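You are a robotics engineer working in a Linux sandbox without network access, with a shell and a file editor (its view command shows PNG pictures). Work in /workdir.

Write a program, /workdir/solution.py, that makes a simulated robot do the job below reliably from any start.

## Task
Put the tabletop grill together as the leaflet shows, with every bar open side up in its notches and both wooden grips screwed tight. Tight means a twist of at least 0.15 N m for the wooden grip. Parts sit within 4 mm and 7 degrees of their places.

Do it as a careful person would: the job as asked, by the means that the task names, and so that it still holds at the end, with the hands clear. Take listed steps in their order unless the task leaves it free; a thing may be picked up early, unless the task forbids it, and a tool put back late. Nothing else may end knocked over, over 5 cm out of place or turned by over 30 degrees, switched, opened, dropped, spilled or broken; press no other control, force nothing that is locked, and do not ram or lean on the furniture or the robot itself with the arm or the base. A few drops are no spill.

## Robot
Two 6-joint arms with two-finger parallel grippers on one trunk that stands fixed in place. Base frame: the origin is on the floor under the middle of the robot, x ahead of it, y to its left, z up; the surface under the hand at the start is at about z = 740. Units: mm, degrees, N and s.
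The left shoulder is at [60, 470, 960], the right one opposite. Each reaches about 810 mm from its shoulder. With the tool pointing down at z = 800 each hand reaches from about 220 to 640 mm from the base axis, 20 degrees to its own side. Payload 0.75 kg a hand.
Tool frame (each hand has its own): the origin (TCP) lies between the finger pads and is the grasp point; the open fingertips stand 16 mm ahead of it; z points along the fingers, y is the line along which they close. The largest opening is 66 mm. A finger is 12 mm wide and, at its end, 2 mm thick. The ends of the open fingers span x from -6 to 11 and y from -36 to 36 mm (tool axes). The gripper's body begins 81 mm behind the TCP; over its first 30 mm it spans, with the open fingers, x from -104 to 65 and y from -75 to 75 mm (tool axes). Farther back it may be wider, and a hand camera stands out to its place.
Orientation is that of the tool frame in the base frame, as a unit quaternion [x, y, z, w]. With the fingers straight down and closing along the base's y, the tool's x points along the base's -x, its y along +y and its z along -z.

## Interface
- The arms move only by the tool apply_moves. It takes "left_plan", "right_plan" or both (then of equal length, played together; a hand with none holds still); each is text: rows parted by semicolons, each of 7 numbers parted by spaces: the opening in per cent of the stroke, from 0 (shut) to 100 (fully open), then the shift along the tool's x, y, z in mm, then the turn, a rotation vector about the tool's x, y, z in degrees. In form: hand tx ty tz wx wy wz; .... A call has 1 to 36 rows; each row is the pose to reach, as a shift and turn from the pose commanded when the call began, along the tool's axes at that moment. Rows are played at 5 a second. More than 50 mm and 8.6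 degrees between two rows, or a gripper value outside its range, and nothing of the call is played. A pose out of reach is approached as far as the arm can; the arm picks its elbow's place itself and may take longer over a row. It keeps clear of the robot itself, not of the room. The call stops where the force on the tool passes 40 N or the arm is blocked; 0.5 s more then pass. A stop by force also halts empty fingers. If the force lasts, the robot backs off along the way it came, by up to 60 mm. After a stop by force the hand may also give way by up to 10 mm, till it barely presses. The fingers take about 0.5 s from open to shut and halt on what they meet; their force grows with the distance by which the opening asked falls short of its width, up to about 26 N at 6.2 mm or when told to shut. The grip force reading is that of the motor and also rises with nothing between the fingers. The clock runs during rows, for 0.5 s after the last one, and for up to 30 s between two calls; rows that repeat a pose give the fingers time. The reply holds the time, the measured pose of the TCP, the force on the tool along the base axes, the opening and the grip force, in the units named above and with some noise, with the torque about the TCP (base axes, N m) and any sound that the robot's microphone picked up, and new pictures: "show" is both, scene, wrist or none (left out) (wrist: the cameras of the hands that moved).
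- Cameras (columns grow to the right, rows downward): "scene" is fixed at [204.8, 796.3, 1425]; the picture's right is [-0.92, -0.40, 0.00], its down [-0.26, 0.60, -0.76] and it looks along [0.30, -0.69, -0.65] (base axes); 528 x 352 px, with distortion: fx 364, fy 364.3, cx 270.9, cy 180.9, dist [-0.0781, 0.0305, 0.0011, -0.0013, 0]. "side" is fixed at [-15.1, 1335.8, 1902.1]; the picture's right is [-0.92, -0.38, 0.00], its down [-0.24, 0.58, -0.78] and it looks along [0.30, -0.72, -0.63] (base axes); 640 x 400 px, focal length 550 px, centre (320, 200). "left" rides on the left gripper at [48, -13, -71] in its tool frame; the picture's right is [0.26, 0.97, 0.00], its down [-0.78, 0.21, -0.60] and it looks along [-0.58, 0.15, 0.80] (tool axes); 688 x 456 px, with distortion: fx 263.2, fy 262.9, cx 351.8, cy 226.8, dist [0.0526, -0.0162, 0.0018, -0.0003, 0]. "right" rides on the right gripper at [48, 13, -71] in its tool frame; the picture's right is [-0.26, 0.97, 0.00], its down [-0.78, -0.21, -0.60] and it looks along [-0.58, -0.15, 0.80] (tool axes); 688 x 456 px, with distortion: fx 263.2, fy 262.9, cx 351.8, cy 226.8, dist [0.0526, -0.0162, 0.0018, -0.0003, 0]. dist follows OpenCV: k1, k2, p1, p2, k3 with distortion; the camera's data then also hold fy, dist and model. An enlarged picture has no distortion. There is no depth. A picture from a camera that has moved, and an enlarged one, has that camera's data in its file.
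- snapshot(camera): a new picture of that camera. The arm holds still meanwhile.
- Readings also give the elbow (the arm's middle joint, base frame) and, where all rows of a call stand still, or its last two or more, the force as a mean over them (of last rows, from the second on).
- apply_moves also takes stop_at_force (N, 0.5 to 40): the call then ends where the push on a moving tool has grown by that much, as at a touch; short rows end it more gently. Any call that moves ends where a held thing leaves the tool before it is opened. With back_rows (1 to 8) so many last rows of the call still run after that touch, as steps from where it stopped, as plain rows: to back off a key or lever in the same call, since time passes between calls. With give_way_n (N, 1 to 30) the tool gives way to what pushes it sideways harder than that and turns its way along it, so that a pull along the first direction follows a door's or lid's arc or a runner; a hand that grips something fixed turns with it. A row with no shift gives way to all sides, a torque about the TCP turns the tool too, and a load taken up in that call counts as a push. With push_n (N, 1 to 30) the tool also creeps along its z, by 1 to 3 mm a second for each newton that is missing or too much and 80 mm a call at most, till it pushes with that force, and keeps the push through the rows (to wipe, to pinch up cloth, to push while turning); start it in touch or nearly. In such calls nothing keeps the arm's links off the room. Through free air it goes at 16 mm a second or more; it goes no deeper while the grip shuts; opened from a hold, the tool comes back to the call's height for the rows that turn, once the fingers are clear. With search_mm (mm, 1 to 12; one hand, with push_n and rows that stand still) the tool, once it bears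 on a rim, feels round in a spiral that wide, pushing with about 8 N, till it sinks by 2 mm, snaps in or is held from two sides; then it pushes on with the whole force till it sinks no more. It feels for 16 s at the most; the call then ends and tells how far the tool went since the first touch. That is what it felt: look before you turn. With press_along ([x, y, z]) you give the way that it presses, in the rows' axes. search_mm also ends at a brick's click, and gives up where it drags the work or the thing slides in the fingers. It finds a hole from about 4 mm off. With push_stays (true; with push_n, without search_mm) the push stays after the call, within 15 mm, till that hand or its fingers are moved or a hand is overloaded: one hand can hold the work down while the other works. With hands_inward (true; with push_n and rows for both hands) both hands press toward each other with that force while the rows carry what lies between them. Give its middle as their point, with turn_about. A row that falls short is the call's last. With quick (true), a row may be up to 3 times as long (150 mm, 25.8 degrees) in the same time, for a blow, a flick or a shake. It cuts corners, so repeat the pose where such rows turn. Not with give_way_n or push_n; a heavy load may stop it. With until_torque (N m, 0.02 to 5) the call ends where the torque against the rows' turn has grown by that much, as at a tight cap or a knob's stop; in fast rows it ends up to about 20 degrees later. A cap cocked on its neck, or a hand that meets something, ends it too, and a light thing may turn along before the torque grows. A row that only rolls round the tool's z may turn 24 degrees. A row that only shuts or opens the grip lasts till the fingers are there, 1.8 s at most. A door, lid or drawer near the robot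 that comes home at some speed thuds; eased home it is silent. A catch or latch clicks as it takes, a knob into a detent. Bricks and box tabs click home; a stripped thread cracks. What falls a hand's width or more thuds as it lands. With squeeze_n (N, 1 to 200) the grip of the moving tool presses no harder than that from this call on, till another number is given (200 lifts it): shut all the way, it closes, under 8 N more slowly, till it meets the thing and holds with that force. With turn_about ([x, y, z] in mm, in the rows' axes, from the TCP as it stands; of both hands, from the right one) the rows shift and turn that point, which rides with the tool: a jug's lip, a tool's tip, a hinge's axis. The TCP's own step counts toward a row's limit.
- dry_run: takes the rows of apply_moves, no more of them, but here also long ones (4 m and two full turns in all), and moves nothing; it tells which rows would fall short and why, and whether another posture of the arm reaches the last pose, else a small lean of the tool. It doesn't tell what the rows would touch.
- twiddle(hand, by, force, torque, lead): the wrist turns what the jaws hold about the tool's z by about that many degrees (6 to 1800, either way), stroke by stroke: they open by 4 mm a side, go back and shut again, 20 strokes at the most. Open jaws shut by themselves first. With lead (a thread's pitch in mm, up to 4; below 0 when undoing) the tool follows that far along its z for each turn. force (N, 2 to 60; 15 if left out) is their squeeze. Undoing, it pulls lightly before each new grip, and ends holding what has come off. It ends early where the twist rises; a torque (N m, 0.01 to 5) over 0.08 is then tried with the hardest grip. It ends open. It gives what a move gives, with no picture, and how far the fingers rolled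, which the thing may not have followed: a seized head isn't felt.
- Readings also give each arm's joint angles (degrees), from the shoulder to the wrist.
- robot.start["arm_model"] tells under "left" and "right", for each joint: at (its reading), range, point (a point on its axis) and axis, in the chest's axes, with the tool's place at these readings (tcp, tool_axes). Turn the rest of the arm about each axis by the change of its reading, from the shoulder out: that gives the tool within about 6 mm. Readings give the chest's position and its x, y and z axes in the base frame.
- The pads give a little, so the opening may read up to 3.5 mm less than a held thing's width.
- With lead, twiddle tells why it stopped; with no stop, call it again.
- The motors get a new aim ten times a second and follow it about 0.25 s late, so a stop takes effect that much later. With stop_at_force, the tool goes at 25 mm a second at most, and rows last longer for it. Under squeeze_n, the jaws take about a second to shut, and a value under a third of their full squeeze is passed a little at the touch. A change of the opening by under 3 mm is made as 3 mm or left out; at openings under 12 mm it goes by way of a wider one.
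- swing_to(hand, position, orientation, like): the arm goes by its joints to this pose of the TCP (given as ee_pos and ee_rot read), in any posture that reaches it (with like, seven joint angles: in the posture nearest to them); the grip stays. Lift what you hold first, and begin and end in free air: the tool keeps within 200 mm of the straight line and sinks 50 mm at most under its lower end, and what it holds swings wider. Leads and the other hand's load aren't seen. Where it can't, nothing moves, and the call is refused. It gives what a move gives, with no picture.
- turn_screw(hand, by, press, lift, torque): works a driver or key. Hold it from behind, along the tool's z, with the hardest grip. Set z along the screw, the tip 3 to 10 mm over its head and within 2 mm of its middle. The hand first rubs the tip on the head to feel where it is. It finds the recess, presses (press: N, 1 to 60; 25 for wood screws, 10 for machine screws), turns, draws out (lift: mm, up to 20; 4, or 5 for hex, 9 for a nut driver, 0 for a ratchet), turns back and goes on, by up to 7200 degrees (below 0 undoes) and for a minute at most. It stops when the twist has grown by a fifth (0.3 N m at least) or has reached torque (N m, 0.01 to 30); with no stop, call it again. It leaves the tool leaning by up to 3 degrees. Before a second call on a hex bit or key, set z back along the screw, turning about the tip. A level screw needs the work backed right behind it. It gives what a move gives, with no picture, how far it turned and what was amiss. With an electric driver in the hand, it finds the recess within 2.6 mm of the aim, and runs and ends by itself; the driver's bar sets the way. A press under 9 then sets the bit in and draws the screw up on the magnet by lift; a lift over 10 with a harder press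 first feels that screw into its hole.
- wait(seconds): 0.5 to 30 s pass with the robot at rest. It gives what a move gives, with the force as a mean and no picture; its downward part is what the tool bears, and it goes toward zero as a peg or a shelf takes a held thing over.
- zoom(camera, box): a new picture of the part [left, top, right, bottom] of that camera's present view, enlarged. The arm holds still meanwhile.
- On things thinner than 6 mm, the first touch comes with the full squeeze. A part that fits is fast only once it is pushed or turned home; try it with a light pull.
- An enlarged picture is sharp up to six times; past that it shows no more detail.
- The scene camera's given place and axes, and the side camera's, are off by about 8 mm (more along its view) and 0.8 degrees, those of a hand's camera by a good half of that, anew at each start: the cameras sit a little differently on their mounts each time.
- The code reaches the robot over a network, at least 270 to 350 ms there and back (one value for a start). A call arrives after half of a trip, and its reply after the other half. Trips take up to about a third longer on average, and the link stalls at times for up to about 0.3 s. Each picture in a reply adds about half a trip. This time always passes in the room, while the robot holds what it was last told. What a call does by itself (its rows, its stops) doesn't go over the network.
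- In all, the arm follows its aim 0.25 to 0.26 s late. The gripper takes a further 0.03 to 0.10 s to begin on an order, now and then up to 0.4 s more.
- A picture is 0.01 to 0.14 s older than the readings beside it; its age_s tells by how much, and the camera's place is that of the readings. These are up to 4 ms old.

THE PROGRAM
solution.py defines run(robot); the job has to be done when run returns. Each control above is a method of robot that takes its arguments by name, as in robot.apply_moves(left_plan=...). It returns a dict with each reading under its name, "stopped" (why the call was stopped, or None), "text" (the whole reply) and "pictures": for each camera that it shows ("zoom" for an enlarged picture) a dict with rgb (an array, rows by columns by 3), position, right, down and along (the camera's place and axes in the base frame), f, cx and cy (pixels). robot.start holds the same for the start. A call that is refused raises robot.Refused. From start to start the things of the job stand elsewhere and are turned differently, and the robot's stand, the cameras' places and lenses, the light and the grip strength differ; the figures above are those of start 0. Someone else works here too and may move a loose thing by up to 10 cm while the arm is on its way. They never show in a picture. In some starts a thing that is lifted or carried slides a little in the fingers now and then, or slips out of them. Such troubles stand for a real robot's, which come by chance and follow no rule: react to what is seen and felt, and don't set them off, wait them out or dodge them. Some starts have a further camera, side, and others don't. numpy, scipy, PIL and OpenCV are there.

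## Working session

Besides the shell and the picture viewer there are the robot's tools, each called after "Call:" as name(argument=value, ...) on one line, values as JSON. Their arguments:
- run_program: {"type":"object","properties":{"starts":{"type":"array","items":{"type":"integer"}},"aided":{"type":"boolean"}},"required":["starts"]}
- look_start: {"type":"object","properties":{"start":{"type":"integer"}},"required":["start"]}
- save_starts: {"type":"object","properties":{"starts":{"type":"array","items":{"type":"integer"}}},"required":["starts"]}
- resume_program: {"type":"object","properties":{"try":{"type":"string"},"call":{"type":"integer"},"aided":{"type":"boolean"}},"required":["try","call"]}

Start 0 reads:
time: 0.0
left_ee_pos: [306.1, 178.9, 1093.1]
left_ee_rot: [-0.001, 1.0, 0.005, -0.003]
left_ft_force: [-0.8, 0.6, -0.8]
left_torque: [-0.02, 0.0, -0.02]
left_grip_width: 65.9
left_grasp_force: 0.0
left_joint angles: [49.8, 5.2, 0.0, 77.3, 0.0, 98.3, 49.8]
left_elbow: [115.9, 404.1, 1253.0]
right_ee_pos: [345.5, -75.7, 1001.8]
right_ee_rot: [-0.001, 1.0, -0.005, -0.003]
right_ft_force: [0.7, 0.4, 0.0]
right_torque: [0.03, 0.04, 0.0]
right_grip_width: 65.9
right_grasp_force: 0.2
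right_joint angles: [54.1, 27.1, 0.0, 62.6, 0.0, 91.1, 53.9]
right_elbow: [170.9, -316.0, 1200.0]
chest position: [0.0, 0.1, 960.1]
chest axes: [[1.0, 0.0, 0.0], [0.0, 1.0, 0.0], [0.0, 0.0, 1.0]]
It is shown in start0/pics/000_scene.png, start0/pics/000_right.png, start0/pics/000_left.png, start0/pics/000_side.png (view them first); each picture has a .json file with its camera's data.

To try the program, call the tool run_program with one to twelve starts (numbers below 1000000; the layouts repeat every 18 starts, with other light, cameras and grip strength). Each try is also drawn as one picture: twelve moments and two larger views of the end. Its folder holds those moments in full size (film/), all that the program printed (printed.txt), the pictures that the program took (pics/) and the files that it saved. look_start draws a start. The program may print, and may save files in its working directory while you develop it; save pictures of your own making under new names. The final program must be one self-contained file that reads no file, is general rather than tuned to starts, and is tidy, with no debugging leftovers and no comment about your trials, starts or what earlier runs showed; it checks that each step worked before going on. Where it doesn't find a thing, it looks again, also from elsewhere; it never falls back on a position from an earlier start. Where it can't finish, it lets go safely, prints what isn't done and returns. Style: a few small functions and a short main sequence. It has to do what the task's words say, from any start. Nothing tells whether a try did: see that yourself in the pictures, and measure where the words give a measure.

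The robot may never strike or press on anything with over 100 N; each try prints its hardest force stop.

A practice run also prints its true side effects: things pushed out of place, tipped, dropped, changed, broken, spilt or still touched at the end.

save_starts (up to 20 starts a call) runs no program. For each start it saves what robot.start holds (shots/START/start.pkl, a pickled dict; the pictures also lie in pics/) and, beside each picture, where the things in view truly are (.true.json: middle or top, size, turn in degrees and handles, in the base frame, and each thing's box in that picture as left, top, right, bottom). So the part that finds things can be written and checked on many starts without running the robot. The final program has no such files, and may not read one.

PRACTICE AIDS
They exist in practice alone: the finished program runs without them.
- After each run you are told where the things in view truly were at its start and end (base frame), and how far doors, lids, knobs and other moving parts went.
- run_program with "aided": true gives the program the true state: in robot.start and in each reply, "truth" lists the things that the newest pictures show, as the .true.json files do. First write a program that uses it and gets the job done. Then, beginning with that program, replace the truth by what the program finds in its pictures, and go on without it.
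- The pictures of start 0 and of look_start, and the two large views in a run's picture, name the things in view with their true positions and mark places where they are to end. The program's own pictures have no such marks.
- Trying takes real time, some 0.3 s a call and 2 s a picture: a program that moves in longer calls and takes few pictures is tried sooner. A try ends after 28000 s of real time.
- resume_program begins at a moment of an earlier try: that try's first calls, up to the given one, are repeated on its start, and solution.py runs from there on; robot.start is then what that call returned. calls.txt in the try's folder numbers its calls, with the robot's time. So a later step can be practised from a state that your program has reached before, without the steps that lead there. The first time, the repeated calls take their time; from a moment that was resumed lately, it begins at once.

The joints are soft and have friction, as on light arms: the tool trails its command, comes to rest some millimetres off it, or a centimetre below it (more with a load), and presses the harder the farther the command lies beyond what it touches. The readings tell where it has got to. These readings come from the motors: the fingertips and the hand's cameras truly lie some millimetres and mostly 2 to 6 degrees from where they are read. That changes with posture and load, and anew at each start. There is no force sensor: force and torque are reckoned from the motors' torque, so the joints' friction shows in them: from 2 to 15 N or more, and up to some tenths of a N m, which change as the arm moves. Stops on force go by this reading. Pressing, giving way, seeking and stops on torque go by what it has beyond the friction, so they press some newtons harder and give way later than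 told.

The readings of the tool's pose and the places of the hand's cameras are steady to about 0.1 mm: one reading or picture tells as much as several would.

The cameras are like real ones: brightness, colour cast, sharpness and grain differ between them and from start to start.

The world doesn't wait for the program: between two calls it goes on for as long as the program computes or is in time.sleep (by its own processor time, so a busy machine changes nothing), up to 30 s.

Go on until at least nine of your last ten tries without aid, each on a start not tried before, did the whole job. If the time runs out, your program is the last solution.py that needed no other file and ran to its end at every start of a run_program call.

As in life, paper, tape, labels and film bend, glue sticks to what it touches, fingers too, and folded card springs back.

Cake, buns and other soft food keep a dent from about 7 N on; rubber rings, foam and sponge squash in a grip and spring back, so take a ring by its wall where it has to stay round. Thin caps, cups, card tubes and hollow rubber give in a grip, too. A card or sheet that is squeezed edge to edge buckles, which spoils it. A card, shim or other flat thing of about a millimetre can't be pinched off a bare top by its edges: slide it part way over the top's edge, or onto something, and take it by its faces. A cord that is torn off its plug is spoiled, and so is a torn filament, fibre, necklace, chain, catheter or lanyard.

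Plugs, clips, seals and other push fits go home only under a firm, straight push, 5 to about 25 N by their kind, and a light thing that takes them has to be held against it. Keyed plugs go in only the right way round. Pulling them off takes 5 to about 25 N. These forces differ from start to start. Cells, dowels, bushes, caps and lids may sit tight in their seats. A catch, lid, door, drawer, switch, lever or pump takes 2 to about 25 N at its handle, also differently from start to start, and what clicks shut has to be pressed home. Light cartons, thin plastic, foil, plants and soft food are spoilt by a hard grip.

```bash
cd /workdir; ls -laR . | head -50; nproc; free -g; python3 -c "import cv2, numpy, scipy; print(cv2.__version__, numpy.__version__, scipy.__version__)"
```

```text
.:
total 16
drwxr-xr-x  4 agent agent 4096 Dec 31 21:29 .
drwxr-xr-x 22 root  root  4096 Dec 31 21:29 ..
drwxr-xr-x  2 agent agent 4096 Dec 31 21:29 pics
drwxr-xr-x  3 agent agent 4096 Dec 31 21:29 start0

./pics:
total 8
drwxr-xr-x 2 agent agent 4096 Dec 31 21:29 .
drwxr-xr-x 4 agent agent 4096 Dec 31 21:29 ..

./start0:
total 12
drwxr-xr-x 3 agent agent 4096 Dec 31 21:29 .
drwxr-xr-x 4 agent agent 4096 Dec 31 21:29 ..
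drwxr-xr-x 2 agent agent 4096 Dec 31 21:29 pics

./start0/pics:
total 1584
drwxr-xr-x 2 agent agent   4096 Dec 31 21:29 .
drwxr-xr-x 3 agent agent   4096 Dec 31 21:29 ..
-rw-r--r-- 1 agent agent    274 Jan  1  1970 000_left.json
-rw-r--r-- 1 agent agent 466835 Jan  1  1970 000_left.png
-rw-r--r-- 1 agent agent    277 Jan  1  1970 000_right.json
-rw-r--r-- 1 agent agent 372154 Jan  1  1970 000_right.png
-rw-r--r-- 1 agent agent    276 Jan  1  1970 000_scene.json
-rw-r--r-- 1 agent agent 315018 Jan  1  1970 000_scene.png
-rw-r--r-- 1 agent agent    197 Jan  1  1970 000_side.json
-rw-r--r-- 1 agent agent 440625 Jan  1  1970 000_side.png
2
               total        used        free      shared  buff/cache   available
Mem:               3           0           3           0           0           3
Swap:              0           0           0
4.12.0 2.3.5 1.16.1
```

View /workdir/start0/pics/000_scene.png

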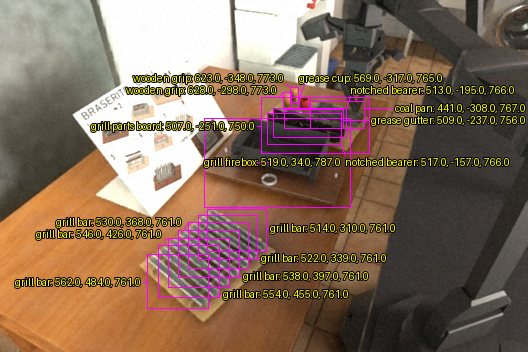

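View /workdir/start0/pics/000_right.png

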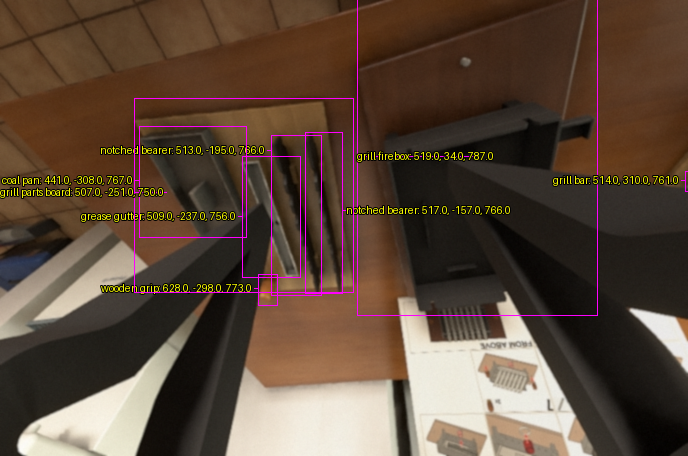

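View /workdir/start0/pics/000_left.png

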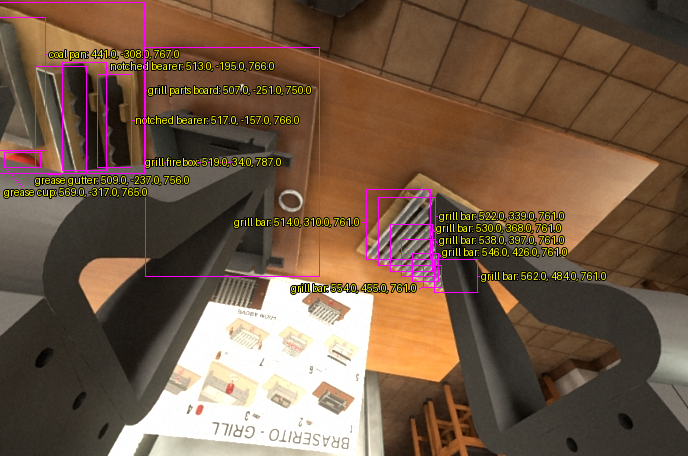

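View /workdir/start0/pics/000_side.png

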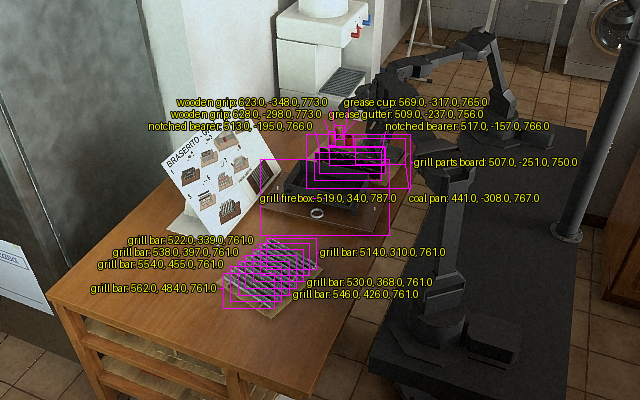

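Call:
save_starts(starts=[0,1,2,3,4,5,6,7,8,9,10,11,12,13,14,15,16,17])

```text
shots/0: start.pkl, pics/000_scene.true.json, pics/000_right.true.json, pics/000_left.true.json, pics/000_side.true.json
shots/1: start.pkl, pics/000_scene.true.json, pics/000_right.true.json, pics/000_left.true.json, pics/000_side.true.json
shots/2: start.pkl, pics/000_scene.true.json, pics/000_right.true.json, pics/000_left.true.json, pics/000_side.true.json
shots/3: start.pkl, pics/000_scene.true.json, pics/000_right.true.json, pics/000_left.true.json, pics/000_side.true.json
shots/4: start.pkl, pics/000_scene.true.json, pics/000_right.true.json, pics/000_left.true.json, pics/000_side.true.json
shots/5: start.pkl, pics/000_scene.true.json, pics/000_right.true.json, pics/000_left.true.json, pics/000_side.true.json
shots/6: start.pkl, pics/000_scene.true.json, pics/000_right.true.json, pics/000_left.true.json, pics/000_side.true.json
shots/7: start.pkl, pics/000_scene.true.json, pics/000_right.true.json, pics/000_left.true.json, pics/000_side.true.json
shots/8: start.pkl, pics/000_scene.true.json, pics/000_right.true.json, pics/000_left.true.json, pics/000_side.true.json
shots/9: start.pkl, pics/000_scene.true.json, pics/000_right.true.json, pics/000_left.true.json, pics/000_side.true.json
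shots/10: start.pkl, pics/000_scene.true.json, pics/000_right.true.json, pics/000_left.true.json, pics/000_side.true.json
shots/11: start.pkl, pics/000_scene.true.json, pics/000_right.true.json, pics/000_left.true.json, pics/000_side.true.json
shots/12: start.pkl, pics/000_scene.true.json, pics/000_right.true.json, pics/000_left.true.json, pics/000_side.true.json
shots/13: start.pkl, pics/000_scene.true.json, pics/000_right.true.json, pics/000_left.true.json, pics/000_side.true.json
shots/14: start.pkl, pics/000_scene.true.json, pics/000_right.true.json, pics/000_left.true.json, pics/000_side.true.json
shots/15: start.pkl, pics/000_scene.true.json, pics/000_right.true.json, pics/000_left.true.json, pics/000_side.true.json
shots/16: start.pkl, pics/000_scene.true.json, pics/000_right.true.json, pics/000_left.true.json, pics/000_side.true.json
shots/17: start.pkl, pics/000_scene.true.json, pics/000_right.true.json, pics/000_left.true.json, pics/000_side.true.json
```

```bash
cd /workdir; cat start0/pics/*.json; ls shots/0 shots/0/pics; cat shots/0/pics/*scene*.true.json
```

```text
{"position": [257.8, 165.0, 1164.3], "right": [-0.257, 0.9664, 0.0112], "down": [0.7796, 0.2005, 0.5933], "along": [0.5712, 0.1613, -0.8049], "f": 263.2, "cx": 351.8, "cy": 226.8, "fy": 262.9, "dist": [0.0526, -0.0162, 0.0018, -0.0003, 0], "model": "radial", "age_s": 0.045}{"position": [298.7, -62.6, 1072.2], "right": [0.2539, 0.9672, -0.0128], "down": [0.7809, -0.1971, 0.5927], "along": [0.5707, -0.1605, -0.8053], "f": 263.2, "cx": 351.8, "cy": 226.8, "fy": 262.9, "dist": [0.0526, -0.0162, 0.0018, -0.0003, 0], "model": "radial", "age_s": 0.022}{"position": [204.8, 796.3, 1425.0], "right": [-0.9176, -0.3974, 0.0], "down": [-0.2597, 0.5998, -0.7569], "along": [0.3008, -0.6945, -0.6536], "f": 364.0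, "cx": 270.9, "cy": 180.9, "fy": 364.3, "dist": [-0.0781, 0.0305, 0.0011, -0.0013, 0], "model": "radial", "age_s": 0.033}{"position": [-15.1, 1335.8, 1902.1], "right": [-0.9248, -0.3804, 0.0], "down": [-0.2392, 0.5817, -0.7775], "along": [0.2957, -0.719, -0.6289], "f": 549.5, "cx": 320.0, "cy": 200.0, "age_s": 0.041}shots/0:
pics
start.pkl

shots/0/pics:
000_left.json
000_left.png
000_left.true.json
000_right.json
000_right.png
000_right.true.json
000_scene.json
000_scene.png
000_scene.true.json
000_side.json
000_side.png
000_side.true.json
{"time_s": 0.0, "things": [{"name": "grill firebox", "centre": [519.0, 34.0, 787.0], "size": [380.0, 205.0, 95.0], "yaw": -177.0, "tilt": 0, "foot_top_z": [740.0, 835.0], "box": [204, 118, 350, 207]}, {"name": "grill bar", "centre": [562.0, 484.0, 761.0], "size": [16.0, 176.0, 21.0], "yaw": -105.0, "tilt": 0, "foot_top_z": [751.0, 772.0], "box": [147, 254, 208, 308]}, {"name": "grill bar", "centre": [554.0, 455.0, 761.0], "size": [16.0, 176.0, 21.0], "yaw": -105.0, "tilt": 0, "foot_top_z": [751.0, 772.0], "box": [158, 245, 219, 297]}, {"name": "grill bar", "centre": [546.0, 426.0, 761.0], "size": [16.0, 176.0, 21.0], "yaw": -105.0, "tilt": 0, "foot_top_z": [751.0, 772.0], "box": [168, 238, 229, 287]}, {"name": "grill bar", "centre": [538.0, 397.0, 761.0], "size": [16.0, 176.0, 21.0], "yaw": -105.0, "tilt": 0, "foot_top_z": [751.0, 772.0], "box": [178, 230, 239, 277]}, {"name": "grill bar", "centre": [530.0, 368.0, 761.0], "size": [16.0, 176.0, 21.0], "yaw": -105.0, "tilt": 0, "foot_top_z": [751.0, 772.0], "box": [188, 222, 248, 268]}, {"name": "grill bar", "centre": [522.0, 339.0, 761.0], "size": [16.0, 176.0, 21.0], "yaw": -105.0, "tilt": 0, "foot_top_z": [751.0, 772.0], "box": [198, 215, 257, 259]}, {"name": "grill bar", "centre":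 [514.0, 310.0, 761.0], "size": [16.0, 176.0, 21.0], "yaw": -105.0, "tilt": 0, "foot_top_z": [751.0, 772.0], "box": [207, 209, 266, 251]}, {"name": "notched bearer", "centre": [517.0, -157.0, 766.0], "size": [260.0, 4.0, 37.0], "yaw": -6.0, "tilt": 0, "foot_top_z": [748.0, 785.0], "box": [267, 113, 341, 144]}, {"name": "notched bearer", "centre": [513.0, -195.0, 766.0], "size": [260.0, 4.0, 37.0], "yaw": -6.0, "tilt": 0, "foot_top_z": [748.0, 785.0], "box": [273, 108, 346, 137]}, {"name": "grease gutter", "centre": [509.0, -237.0, 756.0], "size": [210.0, 22.0, 17.0], "yaw": -6.0, "tilt": 0, "foot_top_z": [748.0, 765.0], "box": [284, 109, 343, 128]}, {"name": "coal pan", "centre": [441.0, -308.0, 767.0], "size": [170.0, 75.0, 38.0], "yaw": -6.0, "tilt": 0, "foot_top_z": [748.0, 786.0], "box": [310, 101, 364, 128]}, {"name": "grease cup", "centre": [569.0, -317.0, 765.0], "size": [34.0, 34.0, 34.0], "yaw": -96.0, "tilt": 0, "foot_top_z": [748.0, 782.0], "box": [299, 97, 309, 109]}, {"name": "wooden grip", "centre": [628.0, -298.0, 773.0], "size": [28.0, 28.0, 50.0], "yaw": -96.0, "tilt": 0, "foot_top_z": [748.0, 798.0], "box": [283, 92, 291, 108]}, {"name": "wooden grip", "centre": [623.0, -348.0, 773.0], "size": [28.0, 28.0, 50.0], "yaw": -96.0, "tilt": 0, "foot_top_z": [748.0, 798.0], "box": [290, 87, 298, 102]}, {"name": "grill parts board", "centre": [507.0, -251.0, 750.0], "size": [225.0, 320.0, 20.0], "yaw": -96.0, "tilt": 0, "foot_top_z": [740.0, 760.0], "box": [261, 97, 369, 153]}]}
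```

```bash
cd /workdir; cat > summ.py <<'E'
import json,glob,pickle
for s in range(18):
    seen={}
    for f in glob.glob(f'shots/{s}/pics/*.true.json'):
        for t in json.load(open(f))['things']:
            seen[(t['name'],tuple(t['centre']))]=t
    st=pickle.load(open(f'shots/{s}/start.pkl','rb'))
    print('== start',s, list(st['pictures']), st['left_ee_pos'], st['right_ee_pos'], st['chest position'] if 'chest position' in st else '')
    for k in sorted(seen):
        t=seen[k]
        print('  ',t['name'],t['centre'],t['size'],t['yaw'],t['tilt'],t['foot_top_z'], {a:b for a,b in t.items() if a not in('name','centre','size','yaw','tilt','foot_top_z','box')})
E
python3 summ.py | head -150; python3 -c "
import pickle
st=pickle.load(open('shots/0/start.pkl','rb'))
for k,v in st.items():
    if k!='pictures': print(k,':',v)
print({k:(v if k!='rgb' else v.shape) for k,v in st['pictures']['left'].items()})
"
```

```text
== start 0 ['scene', 'right', 'left', 'side'] [306.1, 178.9, 1093.1] [345.5, -75.7, 1001.8] [0.0, 0.1, 960.1]
   coal pan [441.0, -308.0, 767.0] [170.0, 75.0, 38.0] -6.0 0 [748.0, 786.0] {}
   grease cup [569.0, -317.0, 765.0] [34.0, 34.0, 34.0] -96.0 0 [748.0, 782.0] {}
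   grease gutter [509.0, -237.0, 756.0] [210.0, 22.0, 17.0] -6.0 0 [748.0, 765.0] {}
   grill bar [514.0, 310.0, 761.0] [16.0, 176.0, 21.0] -105.0 0 [751.0, 772.0] {}
   grill bar [522.0, 339.0, 761.0] [16.0, 176.0, 21.0] -105.0 0 [751.0, 772.0] {}
   grill bar [530.0, 368.0, 761.0] [16.0, 176.0, 21.0] -105.0 0 [751.0, 772.0] {}
   grill bar [538.0, 397.0, 761.0] [16.0, 176.0, 21.0] -105.0 0 [751.0, 772.0] {}
   grill bar [546.0, 426.0, 761.0] [16.0, 176.0, 21.0] -105.0 0 [751.0, 772.0] {}
   grill bar [554.0, 455.0, 761.0] [16.0, 176.0, 21.0] -105.0 0 [751.0, 772.0] {}
   grill bar [562.0, 484.0, 761.0] [16.0, 176.0, 21.0] -105.0 0 [751.0, 772.0] {}
   grill firebox [519.0, 34.0, 787.0] [380.0, 205.0, 95.0] -177.0 0 [740.0, 835.0] {}
   grill parts board [507.0, -251.0, 750.0] [225.0, 320.0, 20.0] -96.0 0 [740.0, 760.0] {}
   notched bearer [513.0, -195.0, 766.0] [260.0, 4.0, 37.0] -6.0 0 [748.0, 785.0] {}
   notched bearer [517.0, -157.0, 766.0] [260.0, 4.0, 37.0] -6.0 0 [748.0, 785.0] {}
   wooden grip [623.0, -348.0, 773.0] [28.0, 28.0, 50.0] -96.0 0 [748.0, 798.0] {}
   wooden grip [628.0, -298.0, 773.0] [28.0, 28.0, 50.0] -96.0 0 [748.0, 798.0] {}
== start 1 ['scene', 'right', 'left', 'side'] [276.1, 87.0, 1076.5] [363.5, -206.7, 1047.5] [-0.1, -0.1, 960.2]
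   coal pan [281.0, -472.0, 767.0] [170.0, 75.0, 38.0] -1.0 0 [748.0, 786.0] {}
   grease cup [475.0, -441.0, 765.0] [34.0, 34.0, 34.0] 38.0 0 [748.0, 782.0] {}
   grease gutter [442.0, -376.0, 756.0] [210.0, 22.0, 17.0] -177.0 0 [748.0, 765.0] {}
   grill bar [362.0, 187.0, 761.0] [16.0, 176.0, 21.0] -99.0 0 [751.0, 772.0] {}
   grill bar [367.0, 216.0, 761.0] [16.0, 176.0, 21.0] -99.0 0 [751.0, 772.0] {}
   grill bar [371.0, 246.0, 761.0] [16.0, 176.0, 21.0] -99.0 0 [751.0, 772.0] {}
   grill bar [376.0, 275.0, 761.0] [16.0, 176.0, 21.0] -99.0 0 [751.0, 772.0] {}
   grill bar [381.0, 305.0, 761.0] [16.0, 176.0, 21.0] -99.0 0 [751.0, 772.0] {}
   grill bar [386.0, 335.0, 761.0] [16.0, 176.0, 21.0] -99.0 0 [751.0, 772.0] {}
   grill bar [391.0, 364.0, 761.0] [16.0, 176.0, 21.0] -99.0 0 [751.0, 772.0] {}
   grill firebox [405.0, -66.0, 787.0] [380.0, 205.0, 95.0] -93.0 0 [740.0, 835.0] {}
   grill parts board [400.0, -395.0, 750.0] [225.0, 320.0, 20.0] -90.0 0 [740.0, 760.0] {}
   notched bearer [400.0, -339.0, 766.0] [260.0, 4.0, 37.0] 0.0 0 [748.0, 785.0] {}
   notched bearer [400.0, -301.0, 766.0] [260.0, 4.0, 37.0] 0.0 0 [748.0, 785.0] {}
   wooden grip [525.0, -480.0, 773.0] [28.0, 28.0, 50.0] -90.0 0 [748.0, 798.0] {}
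   wooden grip [525.0, -430.0, 773.0] [28.0, 28.0, 50.0] -90.0 0 [748.0, 798.0] {}
== start 2 ['scene', 'right', 'left', 'side'] [263.9, 121.8, 1079.2] [270.7, -104.3, 1067.3] [0.2, -0.2, 960.0]
   coal pan [362.0, -403.0, 767.0] [170.0, 75.0, 38.0] -161.0 0 [748.0, 786.0] {}
   grease cup [518.0, -355.0, 765.0] [34.0, 34.0, 34.0] -90.0 0 [748.0, 782.0] {}
   grease gutter [450.0, -281.0, 756.0] [210.0, 22.0, 17.0] 0.0 0 [748.0, 765.0] {}
   grill bar [441.0, 307.0, 761.0] [16.0, 176.0, 21.0] -90.0 0 [751.0, 772.0] {}
   grill bar [441.0, 337.0, 761.0] [16.0, 176.0, 21.0] -90.0 0 [751.0, 772.0] {}
   grill bar [441.0, 367.0, 761.0] [16.0, 176.0, 21.0] -90.0 0 [751.0, 772.0] {}
   grill bar [441.0, 397.0, 761.0] [16.0, 176.0, 21.0] -90.0 0 [751.0, 772.0] {}
   grill bar [441.0, 427.0, 761.0] [16.0, 176.0, 21.0] -90.0 0 [751.0, 772.0] {}
   grill bar [441.0, 457.0, 761.0] [16.0, 176.0, 21.0] -90.0 0 [751.0, 772.0] {}
   grill bar [442.0, 277.0, 761.0] [16.0, 176.0, 21.0] -90.0 0 [751.0, 772.0] {}
   grill firebox [491.0, 33.0, 787.0] [380.0, 205.0, 95.0] -93.0 0 [740.0, 835.0] {}
   grill parts board [450.0, -295.0, 750.0] [225.0, 320.0, 20.0] -90.0 0 [740.0, 760.0] {}
   notched bearer [450.0, -239.0, 766.0] [260.0, 4.0, 37.0] 0.0 0 [748.0, 785.0] {}
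   notched bearer [450.0, -201.0, 766.0] [260.0, 4.0, 37.0] 0.0 0 [748.0, 785.0] {}
   wooden grip [575.0, -330.0, 773.0] [28.0, 28.0, 50.0] -90.0 0 [748.0, 798.0] {}
   wooden grip [577.0, -396.0, 762.0] [28.0, 28.0, 50.0] -155.0 90 [748.0, 776.0] {}
== start 3 ['scene', 'right', 'left', 'side'] [360.3, 212.5, 1034.7] [359.3, -677.1, 1051.8] [-0.1, 0.0, 960.0]
   coal pan [463.0, -353.0, 767.0] [170.0, 75.0, 38.0] 139.0 0 [748.0, 786.0] {}
   grease cup [604.0, -310.0, 765.0] [34.0, 34.0, 34.0] -92.0 0 [748.0, 782.0] {}
   grease gutter [539.0, -234.0, 756.0] [210.0, 22.0, 17.0] -2.0 0 [748.0, 765.0] {}
   grill bar [500.0, 546.0, 755.0] [16.0, 176.0, 21.0] 69.0 6 [736.0, 774.0] {}
   grill bar [506.0, 334.0, 761.0] [16.0, 176.0, 21.0] -97.0 0 [751.0, 772.0] {}
   grill bar [509.0, 364.0, 761.0] [16.0, 176.0, 21.0] -97.0 0 [751.0, 772.0] {}
   grill bar [513.0, 394.0, 761.0] [16.0, 176.0, 21.0] -97.0 0 [751.0, 772.0] {}
   grill bar [516.0, 424.0, 761.0] [16.0, 176.0, 21.0] -97.0 0 [751.0, 772.0] {}
   grill bar [520.0, 453.0, 761.0] [16.0, 176.0, 21.0] -97.0 0 [751.0, 772.0] {}
   grill bar [523.0, 483.0, 761.0] [16.0, 176.0, 21.0] -97.0 0 [751.0, 772.0] {}
   grill bar board [516.0, 424.0, 751.0] [225.0, 210.0, 22.0] -97.0 0 [740.0, 762.0] {}
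   grill firebox [616.0, 85.0, 787.0] [380.0, 205.0, 95.0] -90.0 0 [740.0, 835.0] {}
   notched bearer [540.0, -192.0, 766.0] [260.0, 4.0, 37.0] -2.0 0 [748.0, 785.0] {}
   notched bearer [542.0, -154.0, 766.0] [260.0, 4.0, 37.0] -2.0 0 [748.0, 785.0] {}
   wooden grip [661.0, -337.0, 773.0] [28.0, 28.0, 50.0] -92.0 0 [748.0, 798.0] {}
   wooden grip [724.0, -276.0, 754.0] [28.0, 28.0, 50.0] 169.0 90 [736.0, 772.0] {}
== start 4 ['scene', 'right', 'left', 'side'] [322.4, 147.5, 1035.1] [318.9, -155.1, 1036.7] [0.1, 0.1, 959.8]
   coal pan [346.0, -403.0, 767.0] [170.0, 75.0, 38.0] 98.0 0 [748.0, 786.0] {}
   grease cup [439.0, -341.0, 765.0] [34.0, 34.0, 34.0] 19.0 0 [748.0, 782.0] {}
   grease gutter [400.0, -281.0, 756.0] [210.0, 22.0, 17.0] 0.0 0 [748.0, 765.0] {}
   grill bar [360.0, 272.0, 761.0] [16.0, 176.0, 21.0] -119.0 0 [751.0, 772.0] {}
   grill bar [374.0, 299.0, 761.0] [16.0, 176.0, 21.0] -119.0 0 [751.0, 772.0] {}
   grill bar [388.0, 325.0, 761.0] [16.0, 176.0, 21.0] -119.0 0 [751.0, 772.0] {}
   grill bar [403.0, 351.0, 761.0] [16.0, 176.0, 21.0] -119.0 0 [751.0, 772.0] {}
   grill bar [417.0, 377.0, 761.0] [16.0, 176.0, 21.0] -119.0 0 [751.0, 772.0] {}
   grill bar [432.0, 404.0, 761.0] [16.0, 176.0, 21.0] -119.0 0 [751.0, 772.0] {}
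   grill bar [446.0, 430.0, 761.0] [16.0, 176.0, 21.0] -119.0 0 [751.0, 772.0] {}
   grill firebox [412.0, 11.0, 787.0] [380.0, 205.0, 95.0] -24.0 0 [740.0, 835.0] {}
   grill parts board [400.0, -295.0, 750.0] [225.0, 320.0, 20.0] -90.0 0 [740.0, 760.0] {}
   notched bearer [400.0, -239.0, 766.0] [260.0, 4.0, 37.0] 0.0 0 [748.0, 785.0] {}
   notched bearer [400.0, -201.0, 766.0] [260.0, 4.0, 37.0] 0.0 0 [748.0, 785.0] {}
   wooden grip [525.0, -380.0, 773.0] [28.0, 28.0, 50.0] -90.0 0 [748.0, 798.0] {}
   wooden grip [544.0, -323.0, 762.0] [28.0, 28.0, 50.0] -116.0 90 [748.0, 776.0] {}
== start 5 ['scene', 'right', 'left', 'side'] [340.9, 243.6, 1084.6] [289.1, -18.3, 1037.3] [-0.2, -0.1, 960.0]
   coal pan [300.0, -304.0, 767.0] [170.0, 75.0, 38.0] 36.0 0 [748.0, 786.0] {}
   grease cup [461.0, -295.0, 765.0] [34.0, 34.0, 34.0] 4.0 0 [748.0, 782.0] {}
   grease gutter [406.0, -186.0, 756.0] [210.0, 22.0, 17.0] -1.0 0 [748.0, 765.0] {}
   grill bar [446.0, 387.0, 761.0] [16.0, 176.0, 21.0] -96.0 0 [751.0, 772.0] {}
   grill bar [449.0, 417.0, 761.0] [16.0, 176.0, 21.0] -96.0 0 [751.0, 772.0] {}
   grill bar [452.0, 447.0, 761.0] [16.0, 176.0, 21.0] -96.0 0 [751.0, 772.0] {}
   grill bar [455.0, 477.0, 761.0] [16.0, 176.0, 21.0] -96.0 0 [751.0, 772.0] {}
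   grill bar [459.0, 506.0, 761.0] [16.0, 176.0, 21.0] -96.0 0 [751.0, 772.0] {}
   grill bar [462.0, 536.0, 761.0] [16.0, 176.0, 21.0] -96.0 0 [751.0, 772.0] {}
   grill bar [465.0, 566.0, 761.0] [16.0, 176.0, 21.0] -96.0 0 [751.0, 772.0] {}
   grill firebox [405.0, 139.0, 787.0] [380.0, 205.0, 95.0] -91.0 0 [740.0, 835.0] {}
   grill parts board [406.0, -200.0, 750.0] [225.0, 320.0, 20.0] -91.0 0 [740.0, 760.0] {}
   notched bearer [406.0, -144.0, 766.0] [260.0, 4.0, 37.0] -1.0 0 [748.0, 785.0] {}
   notched bearer [407.0, -106.0, 766.0] [260.0, 4.0, 37.0] -1.0 0 [748.0, 785.0] {}
   wooden grip [530.0, -286.0, 773.0] [28.0, 28.0, 50.0] -91.0 0 [748.0, 798.0] {}
   wooden grip [530.0, -236.0, 773.0] [28.0, 28.0, 50.0] -91.0 0 [748.0, 798.0] {}
== start 6 ['scene', 'right', 'left', 'side'] [335.3, 114.7, 1000.8] [381.9, -257.4, 1030.7] [0.0, -0.0, 959.9]
   coal pan [345.0, -414.0, 767.0] [170.0, 75.0, 38.0] -2.0 0 [748.0, 786.0] {}
   grease cup [473.0, -414.0, 765.0] [34.0, 34.0, 34.0] -92.0 0 [748.0, 782.0] {}
   grease gutter [408.0, -338.0, 756.0] [210.0, 22.0, 17.0] -2.0 0 [748.0, 765.0] {}
   grill bar [318.0, 213.0, 761.0] [16.0, 176.0, 21.0] -93.0 0 [751.0, 772.0] {}
   grill bar [320.0, 243.0, 761.0] [16.0, 176.0, 21.0] -93.0 0 [751.0, 772.0] {}
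   grill bar [322.0, 273.0, 761.0] [16.0, 176.0, 21.0] -93.0 0 [751.0, 772.0] {}
   grill bar [323.0, 303.0, 761.0] [16.0, 176.0, 21.0] -93.0 0 [751.0, 772.0] {}
   grill bar [325.0, 333.0, 761.0] [16.0, 176.0, 21.0] -93.0 0 [751.0, 772.0] {}
   grill bar [326.0, 363.0, 761.0] [16.0, 176.0, 21.0] -93.0 0 [751.0, 772.0] {}
   grill bar [328.0, 393.0, 761.0] [16.0, 176.0, 21.0] -93.0 0 [751.0, 772.0] {}
   grill firebox [428.0, -60.0, 787.0] [380.0, 205.0, 95.0] 6.0 0 [740.0, 835.0] {}
   grill parts board [407.0, -352.0, 750.0] [225.0, 320.0, 20.0] -92.0 0 [740.0, 760.0] {}
   notched bearer [409.0, -296.0, 766.0] [260.0, 4.0, 37.0] -2.0 0 [748.0, 785.0] {}
   notched bearer [410.0, -258.0, 766.0] [260.0, 4.0, 37.0] -2.0 0 [748.0, 785.0] {}
   wooden grip [529.0, -441.0, 773.0] [28.0, 28.0, 50.0] -92.0 0 [748.0, 798.0] {}
   wooden grip [531.0, -391.0, 773.0] [28.0, 28.0, 50.0] -92.0 0 [748.0, 798.0] {}
== start 7 ['scene', 'right', 'left', 'side'] [311.3, 169.7, 1093.2] [349.0, -55.6, 964.1] [0.0, -0.2, 960.0]
   coal pan [315.0, -328.0, 767.0] [170.0, 75.0, 38.0] -6.0 0 [748.0, 786.0] {}
   grease cup [468.0, -305.0, 765.0] [34.0, 34.0, 34.0] -90.0 0 [748.0, 782.0] {}
   grease gutter [400.0, -231.0, 756.0] [210.0, 22.0, 17.0] 0.0 0 [748.0, 765.0] {}
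   grill bar [338.0, 504.0, 761.0] [16.0, 176.0, 21.0] -81.0 0 [751.0, 772.0] {}
   grill bar [342.0, 474.0, 761.0] [16.0, 176.0, 21.0] -81.0 0 [751.0, 772.0] {}
   grill bar [347.0, 444.0, 761.0] [16.0, 176.0, 21.0] -81.0 0 [751.0, 772.0] {}
   grill bar [351.0, 415.0, 761.0] [16.0, 176.0, 21.0] -81.0 0 [751.0, 772.0] {}
   grill bar [356.0, 385.0, 761.0] [16.0, 176.0, 21.0] -81.0 0 [751.0, 772.0] {}
   grill bar [360.0, 355.0, 761.0] [16.0, 176.0, 21.0] -81.0 0 [751.0, 772.0] {}
   grill bar [364.0, 326.0, 761.0] [16.0, 176.0, 21.0] -81.0 0 [751.0, 772.0] {}
   grill firebox [424.0, 80.0, 787.0] [380.0, 205.0, 95.0] 175.0 0 [740.0, 835.0] {}
   grill parts board [400.0, -245.0, 750.0] [225.0, 320.0, 20.0] -90.0 0 [740.0, 760.0] {}
   notched bearer [400.0, -189.0, 766.0] [260.0, 4.0, 37.0] 0.0 0 [748.0, 785.0] {}
   notched bearer [400.0, -151.0, 766.0] [260.0, 4.0, 37.0] 0.0 0 [748.0, 785.0] {}
   wooden grip [513.0, -353.0, 762.0] [28.0, 28.0, 50.0] -159.0 90 [746.0, 778.0] {}
   wooden grip [525.0, -280.0, 773.0] [28.0, 28.0, 50.0] -90.0 0 [748.0, 798.0] {}
== start 8 ['scene', 'right', 'left', 'side'] [386.6, 257.8, 1040.7] [341.3, -93.0, 1037.8] [-0.0, 0.1, 960.2]
   coal pan [378.0, -321.0, 767.0] [170.0, 75.0, 38.0] -165.0 0 [748.0, 786.0] {}
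   grease cup [518.0, -305.0, 765.0] [34.0, 34.0, 34.0] -90.0 0 [748.0, 782.0] {}
   grease gutter [450.0, -231.0, 756.0] [210.0, 22.0, 17.0] 0.0 0 [748.0, 765.0] {}
   grill bar [414.0, 339.0, 761.0] [16.0, 176.0, 21.0] -98.0 0 [751.0, 772.0] {}
   grill bar [418.0, 369.0, 761.0] [16.0, 176.0, 21.0] -98.0 0 [751.0, 772.0] {}
   grill bar [422.0, 399.0, 761.0] [16.0, 176.0, 21.0] -98.0 0 [751.0, 772.0] {}
   grill bar [426.0, 428.0, 761.0] [16.0, 176.0, 21.0] -98.0 0 [751.0, 772.0] {}
   grill bar [430.0, 458.0, 761.0] [16.0, 176.0, 21.0] -98.0 0 [751.0, 772.0] {}
   grill bar [434.0, 488.0, 761.0] [16.0, 176.0, 21.0] -98.0 0 [751.0, 772.0] {}
   grill bar [438.0, 518.0, 761.0] [16.0, 176.0, 21.0] -98.0 0 [751.0, 772.0] {}
   grill bar board [426.0, 428.0, 751.0] [225.0, 210.0, 22.0] -98.0 0 [740.0, 762.0] {}
   grill firebox [515.0, 81.0, 787.0] [380.0, 205.0, 95.0] -92.0 0 [740.0, 835.0] {}
   notched bearer [450.0, -189.0, 766.0] [260.0, 4.0, 37.0] 0.0 0 [748.0, 785.0] {}
stopped : None
text : time: 0.0
left_ee_pos: [306.1, 178.9, 1093.1]
left_ee_rot: [-0.001, 1.0, 0.005, -0.003]
left_ft_force: [-0.8, 0.6, -0.8]
left_torque: [-0.02, 0.0, -0.02]
left_grip_width: 65.9
left_grasp_force: 0.0
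left_joint angles: [49.8, 5.2, 0.0, 77.3, 0.0, 98.3, 49.8]
left_elbow: [115.9, 404.1, 1253.0]
right_ee_pos: [345.5, -75.7, 1001.8]
right_ee_rot: [-0.001, 1.0, -0.005, -0.003]
right_ft_force: [0.7, 0.4, 0.0]
right_torque: [0.03, 0.04, 0.0]
right_grip_width: 65.9
right_grasp_force: 0.2
right_joint angles: [54.1, 27.1, 0.0, 62.6, 0.0, 91.1, 53.9]
right_elbow: [170.9, -316.0, 1200.0]
chest position: [0.0, 0.1, 960.1]
chest axes: [[1.0, 0.0, 0.0], [0.0, 1.0, 0.0], [0.0, 0.0, 1.0]]
time : 0.0
left_ee_pos : [306.1, 178.9, 1093.1]
left_ee_rot : [-0.001, 1.0, 0.005, -0.003]
left_ft_force : [-0.8, 0.6, -0.8]
left_torque : [-0.02, 0.0, -0.02]
left_grip_width : 65.9
left_grasp_force : 0.0
left_joint angles : [49.8, 5.2, 0.0, 77.3, 0.0, 98.3, 49.8]
left_elbow : [115.9, 404.1, 1253.0]
right_ee_pos : [345.5, -75.7, 1001.8]
right_ee_rot : [-0.001, 1.0, -0.005, -0.003]
right_ft_force : [0.7, 0.4, 0.0]
right_torque : [0.03, 0.04, 0.0]
right_grip_width : 65.9
right_grasp_force : 0.2
right_joint angles : [54.1, 27.1, 0.0, 62.6, 0.0, 91.1, 53.9]
right_elbow : [170.9, -316.0, 1200.0]
chest position : [0.0, 0.1, 960.1]
chest axes : [[1.0, 0.0, 0.0], [0.0, 1.0, 0.0], [0.0, 0.0, 1.0]]
arm_model : {'left': {'at': [49.77, 5.16, 0.0, 77.28, -0.03, 98.26, 49.78], 'range': [[-175.0, 175.0], [-104.0, 70.0], [0.0, 0.0], [2.0, 178.0], [-175.0, 175.0], [-105.0, 126.0], [-175.0, 175.0]], 'point': [[60.0, 470.0, -48.0], [60.0, 470.0, 0.0], [60.0, 470.0, 0.0], [115.7, 404.1, 293.4], [243.8, 252.8, 319.8], [307.8, 177.1, 332.9], [307.0, 178.1, 228.2]], 'axis': [[0.0, 0.0, -1.0], [0.7635, 0.6458, 0.0], [0.0, 0.0, 0.0], [0.7635, 0.6458, 0.0], [-0.6402, 0.7568, -0.1316], [0.7634, 0.6459, 0.0005], [0.0075, -0.0096, 0.9999]], 'slides': [False, False, False, False, False, False, False], 'tcp': [306.3, 179.0, 133.2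], 'tool_axes': [[-1.0, -0.001, 0.0067], [-0.0009, 1.0, 0.0096], [-0.0067, 0.0096, -0.9999]]}, 'right': {'at': [54.1, 27.12, 0.0, 62.59, 0.02, 91.1, 53.95], 'range': [[-175.0, 175.0], [-104.0, 70.0], [0.0, 0.0], [2.0, 178.0], [-175.0, 175.0], [-105.0, 126.0], [-175.0, 175.0]], 'point': [[60.0, -470.0, -48.1], [60.0, -470.0, 0.0], [60.0, -470.0, 0.0], [171.3, -316.3, 239.9], [288.6, -154.3, 240.9], [347.2, -73.3, 241.4], [346.3, -74.5, 136.7]], 'axis': [[0.0, 0.0, 1.0], [-0.81, 0.5864, 0.0], [0.0, 0.0, 0.0], [-0.81, 0.5864, 0.0], [0.5864, 0.81, 0.0052], [-0.81, 0.5864, 0.0004], [-0.0086, -0.0112, -0.9999]], 'slides': [False, False, False, False, False, False, False], 'tcp': [345.6, -75.5, 41.7], 'tool_axes': [[-1.0, -0.0017, 0.0078], [-0.0018, 0.9999, -0.0112], [-0.0078, -0.0112, -0.9999]]}}
{'position': array([ 257.8,  165. , 1164.3]), 'right': array([-0.257 ,  0.9664,  0.0112]), 'down': array([0.7796, 0.2005, 0.5933]), 'along': array([ 0.5712,  0.1613, -0.8049]), 'f': 263.2, 'cx': 351.8, 'cy': 226.8, 'fy': 262.9, 'dist': array([ 0.0526, -0.0162,  0.0018, -0.0003,  0.    ]), 'model': 'radial', 'age_s': 0.045, 'rgb': (456, 688, 3)}Traceback (most recent call last):
  File "/workdir/summ.py", line 11, in <module>
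    print('  ',t['name'],t['centre'],t['size'],t['yaw'],t['tilt'],t['foot_top_z'], {a:b for a,b in t.items() if a not in('name','centre','size','yaw','tilt','foot_top_z','box')})
    ~~~~~^^^^^^^^^^^^^^^^^^^^^^^^^^^^^^^^^^^^^^^^^^^^^^^^^^^^^^^^^^^^^^^^^^^^^^^^^^^^^^^^^^^^^^^^^^^^^^^^^^^^^^^^^^^^^^^^^^^^^^^^^^^^^^^^^^^^^^^^^^^^^^^^^^^^^^^^^^^^^^^^^^^^^^^^^
BrokenPipeError: [Errno 32] Broken pipe
```

```bash
cd /workdir; cat > summ.py <<'E'
import json,glob,pickle,sys
import numpy as np
for s in map(int,sys.argv[1:]):
    seen={}
    for f in glob.glob(f'shots/{s}/pics/*.true.json'):
        for t in json.load(open(f))['things']:
            seen[(t['name'],tuple(t['centre']))]=t
    st=pickle.load(open(f'shots/{s}/start.pkl','rb'))
    o=[]
    bars=[t for t in seen.values() if t['name']=='grill bar']
    for k in sorted(seen):
        t=seen[k]
        if t['name'] in('grill bar','grill bar board','grill parts board'): continue
        o.append(f"{t['name'].split()[-1][:4]}({t['centre'][0]:.0f},{t['centre'][1]:.0f},{t['yaw']:.0f}{'T%d'%t['tilt'] if t['tilt'] else ''})")
    y=np.median([b['yaw'] for b in bars]); c=np.median([b['centre'] for b in bars],axis=0)
    odd=[(b['centre'],b['yaw'],b['tilt']) for b in bars if abs(b['yaw']-y)>1 or b['tilt']]
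    print(s,len(st['pictures']),' '.join(o),'bars',len(bars),c,y,odd)
E
python3 summ.py $(seq 0 17)
python3 - <<'E'
from PIL import Image
ims=[Image.open(f'/workdir/shots/{s}/pics/000_scene.png') for s in range(1,10)]
W,H=ims[0].size
m=Image.new('RGB',(W*3,H*3))
for i,im in enumerate(ims): m.paste(im,((i%3)*W,(i//3)*H))
m.save('/workdir/pics/m.png')
E
```

```text
0 4 pan(441,-308,-6) cup(569,-317,-96) gutt(509,-237,-6) fire(519,34,-177) bear(513,-195,-6) bear(517,-157,-6) grip(623,-348,-96) grip(628,-298,-96) bars 7 [538. 397. 761.] -105.0 []
1 4 pan(281,-472,-1) cup(475,-441,38) gutt(442,-376,-177) fire(405,-66,-93) bear(400,-339,0) bear(400,-301,0) grip(525,-480,-90) grip(525,-430,-90) bars 7 [376. 275. 761.] -99.0 []
2 4 pan(362,-403,-161) cup(518,-355,-90) gutt(450,-281,0) fire(491,33,-93) bear(450,-239,0) bear(450,-201,0) grip(575,-330,-90) grip(577,-396,-155T90) bars 7 [441. 367. 761.] -90.0 []
3 4 pan(463,-353,139) cup(604,-310,-92) gutt(539,-234,-2) fire(616,85,-90) bear(540,-192,-2) bear(542,-154,-2) grip(661,-337,-92) grip(724,-276,169T90) bars 7 [513. 424. 761.] -97.0 [([500.0, 546.0, 755.0], 69.0, 6)]
4 4 pan(346,-403,98) cup(439,-341,19) gutt(400,-281,0) fire(412,11,-24) bear(400,-239,0) bear(400,-201,0) grip(525,-380,-90) grip(544,-323,-116T90) bars 7 [403. 351. 761.] -119.0 []
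5 4 pan(300,-304,36) cup(461,-295,4) gutt(406,-186,-1) fire(405,139,-91) bear(406,-144,-1) bear(407,-106,-1) grip(530,-286,-91) grip(530,-236,-91) bars 7 [455. 477. 761.] -96.0 []
6 4 pan(345,-414,-2) cup(473,-414,-92) gutt(408,-338,-2) fire(428,-60,6) bear(409,-296,-2) bear(410,-258,-2) grip(529,-441,-92) grip(531,-391,-92) bars 7 [323. 303. 761.] -93.0 []
7 4 pan(315,-328,-6) cup(468,-305,-90) gutt(400,-231,0) fire(424,80,175) bear(400,-189,0) bear(400,-151,0) grip(513,-353,-159T90) grip(525,-280,-90) bars 7 [351. 415. 761.] -81.0 []
8 4 pan(378,-321,-165) cup(518,-305,-90) gutt(450,-231,0) fire(515,81,-92) bear(450,-189,0) bear(450,-151,0) grip(566,-354,-161T90) grip(575,-280,-90) bars 7 [426. 428. 761.] -98.0 []
9 4 pan(330,-413,-2) cup(458,-413,-92) gutt(392,-337,-2) fire(415,-10,-90) bear(394,-295,-2) bear(395,-257,-2) grip(514,-440,-92) grip(516,-390,-92) bars 7 [460. 315. 761.] -87.0 [([499.0, 453.0, 746.0], -78.0, 62)]
10 4 pan(493,-321,3) cup(620,-310,-87) gutt(548,-240,3) fire(557,84,-91) bear(543,-160,3) bear(546,-198,3) grip(674,-348,135T90) grip(676,-281,-87) bars 7 [596. 421. 761.] -96.0 []
11 4 pan(342,-360,-2) cup(470,-361,-92) gutt(405,-284,-2) fire(397,30,-90) bear(407,-242,-2) bear(408,-204,-2) grip(526,-388,-92) grip(528,-338,-92) bars 7 [340. 378. 761.] -79.0 []
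12 4 pan(340,-309,0) cup(468,-305,-90) gutt(400,-231,0) fire(425,-5,179) bear(400,-189,0) bear(400,-151,0) grip(525,-330,-90) grip(525,-280,-90) bars 7 [418. 432. 761.] -116.0 []
13 4 pan(318,-466,3) cup(446,-457,-87) gutt(374,-386,3) fire(405,-68,-88) bear(371,-306,3) bear(372,-344,3) grip(504,-479,-87) grip(517,-408,139T90) bars 7 [352. 266. 761.] -83.0 []
14 4 pan(402,-448,-4) cup(522,-432,153) gutt(467,-374,-4) fire(465,-132,-178) bear(470,-332,-4) bear(473,-294,-4) grip(513,-492,-97T90) grip(589,-432,-94) bars 7 [401. 242. 761.] -113.0 []
15 4 pan(360,-444,177) cup(518,-408,-87) gutt(447,-337,3) fire(465,-10,-90) bear(443,-257,3) bear(445,-295,3) grip(574,-380,-87) grip(576,-475,172T97) bars 7 [448. 337. 761.] -99.0 [([555.0, 444.0, 752.0], 91.0, 2)]
16 4 pan(301,-395,-16) cup(469,-373,127) gutt(400,-281,0) fire(422,34,-88) bear(400,-239,0) bear(400,-201,0) grip(511,-527,81T90) grip(525,-330,-90) bars 7 [425. 378. 761.] -96.0 []
17 4 pan(354,-290,173) cup(517,-285,-73) gutt(457,-181,-3) fire(467,137,-91) bear(459,-139,-3) bear(461,-101,-3) grip(559,-414,-96T90) grip(579,-237,-93) bars 7 [406. 479. 761.] -77.0 []
```

View /workdir/pics/m.png

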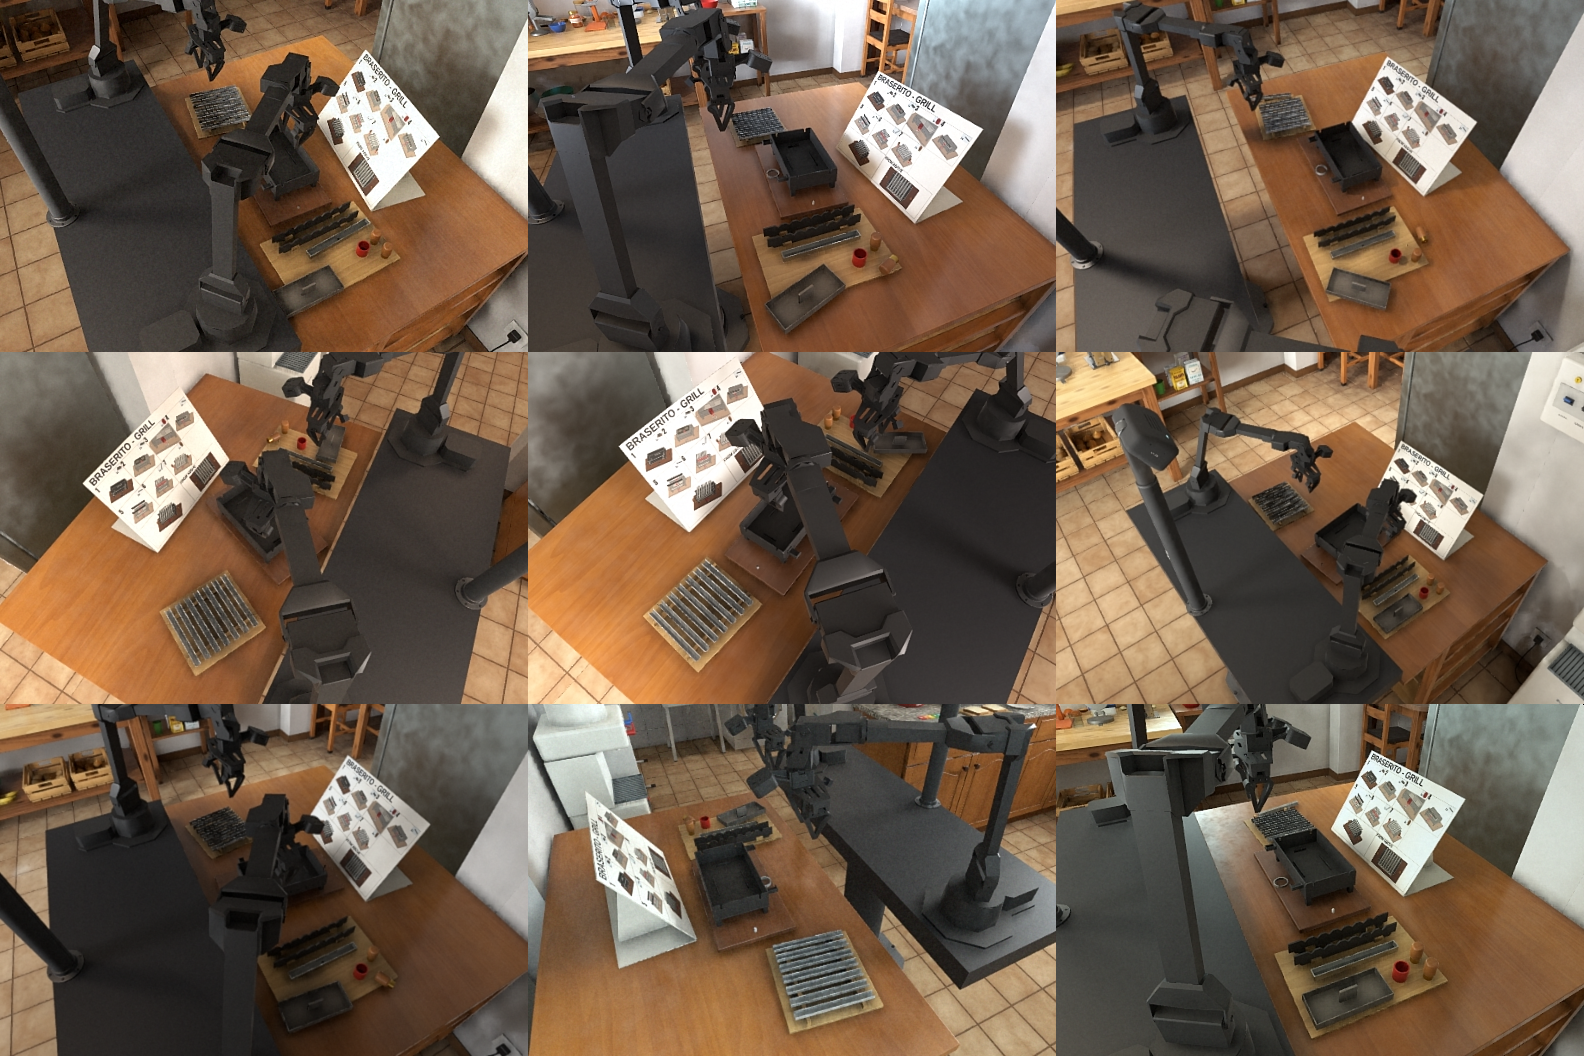

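```bash
cd /workdir; cat > solution.py <<'E'
import numpy as np
from scipy.spatial.transform import Rotation as Rot
from PIL import Image

def run(robot):
    def save(r,name,cam='zoom'):
        Image.fromarray(r['pictures'][cam]['rgb']).save(name+'.png')
    r=robot.zoom(camera='left',box=[140,260,390,456]); save(r,'leaf0'); print(r['text']); print({k:v for k,v in r['pictures']['zoom'].items() if k!='rgb'}, r['pictures']['zoom']['rgb'].shape)
    r=robot.zoom(camera='scene',box=[70,80,250,245]); save(r,'leaf1'); print(r['pictures']['zoom']['rgb'].shape)
    R0=Rot.from_quat(robot.start['left_ee_rot']); p0=np.array(robot.start['left_ee_pos'])
    Rt=Rot.from_euler('y',-30,degrees=True)*Rot.from_quat([0,1,0,0])
    print(Rt.as_matrix())
    r=robot.swing_to(hand='left',position=[520,120,1020],orientation=list(Rt.as_quat()))
    print(r['text'])
    r=robot.snapshot(camera='left'); save(r,'l1','left'); print(r['text'])
    r=robot.zoom(camera='left',box=[200,60,500,400]); save(r,'leaf2')
E
```

```text
(no output)
```

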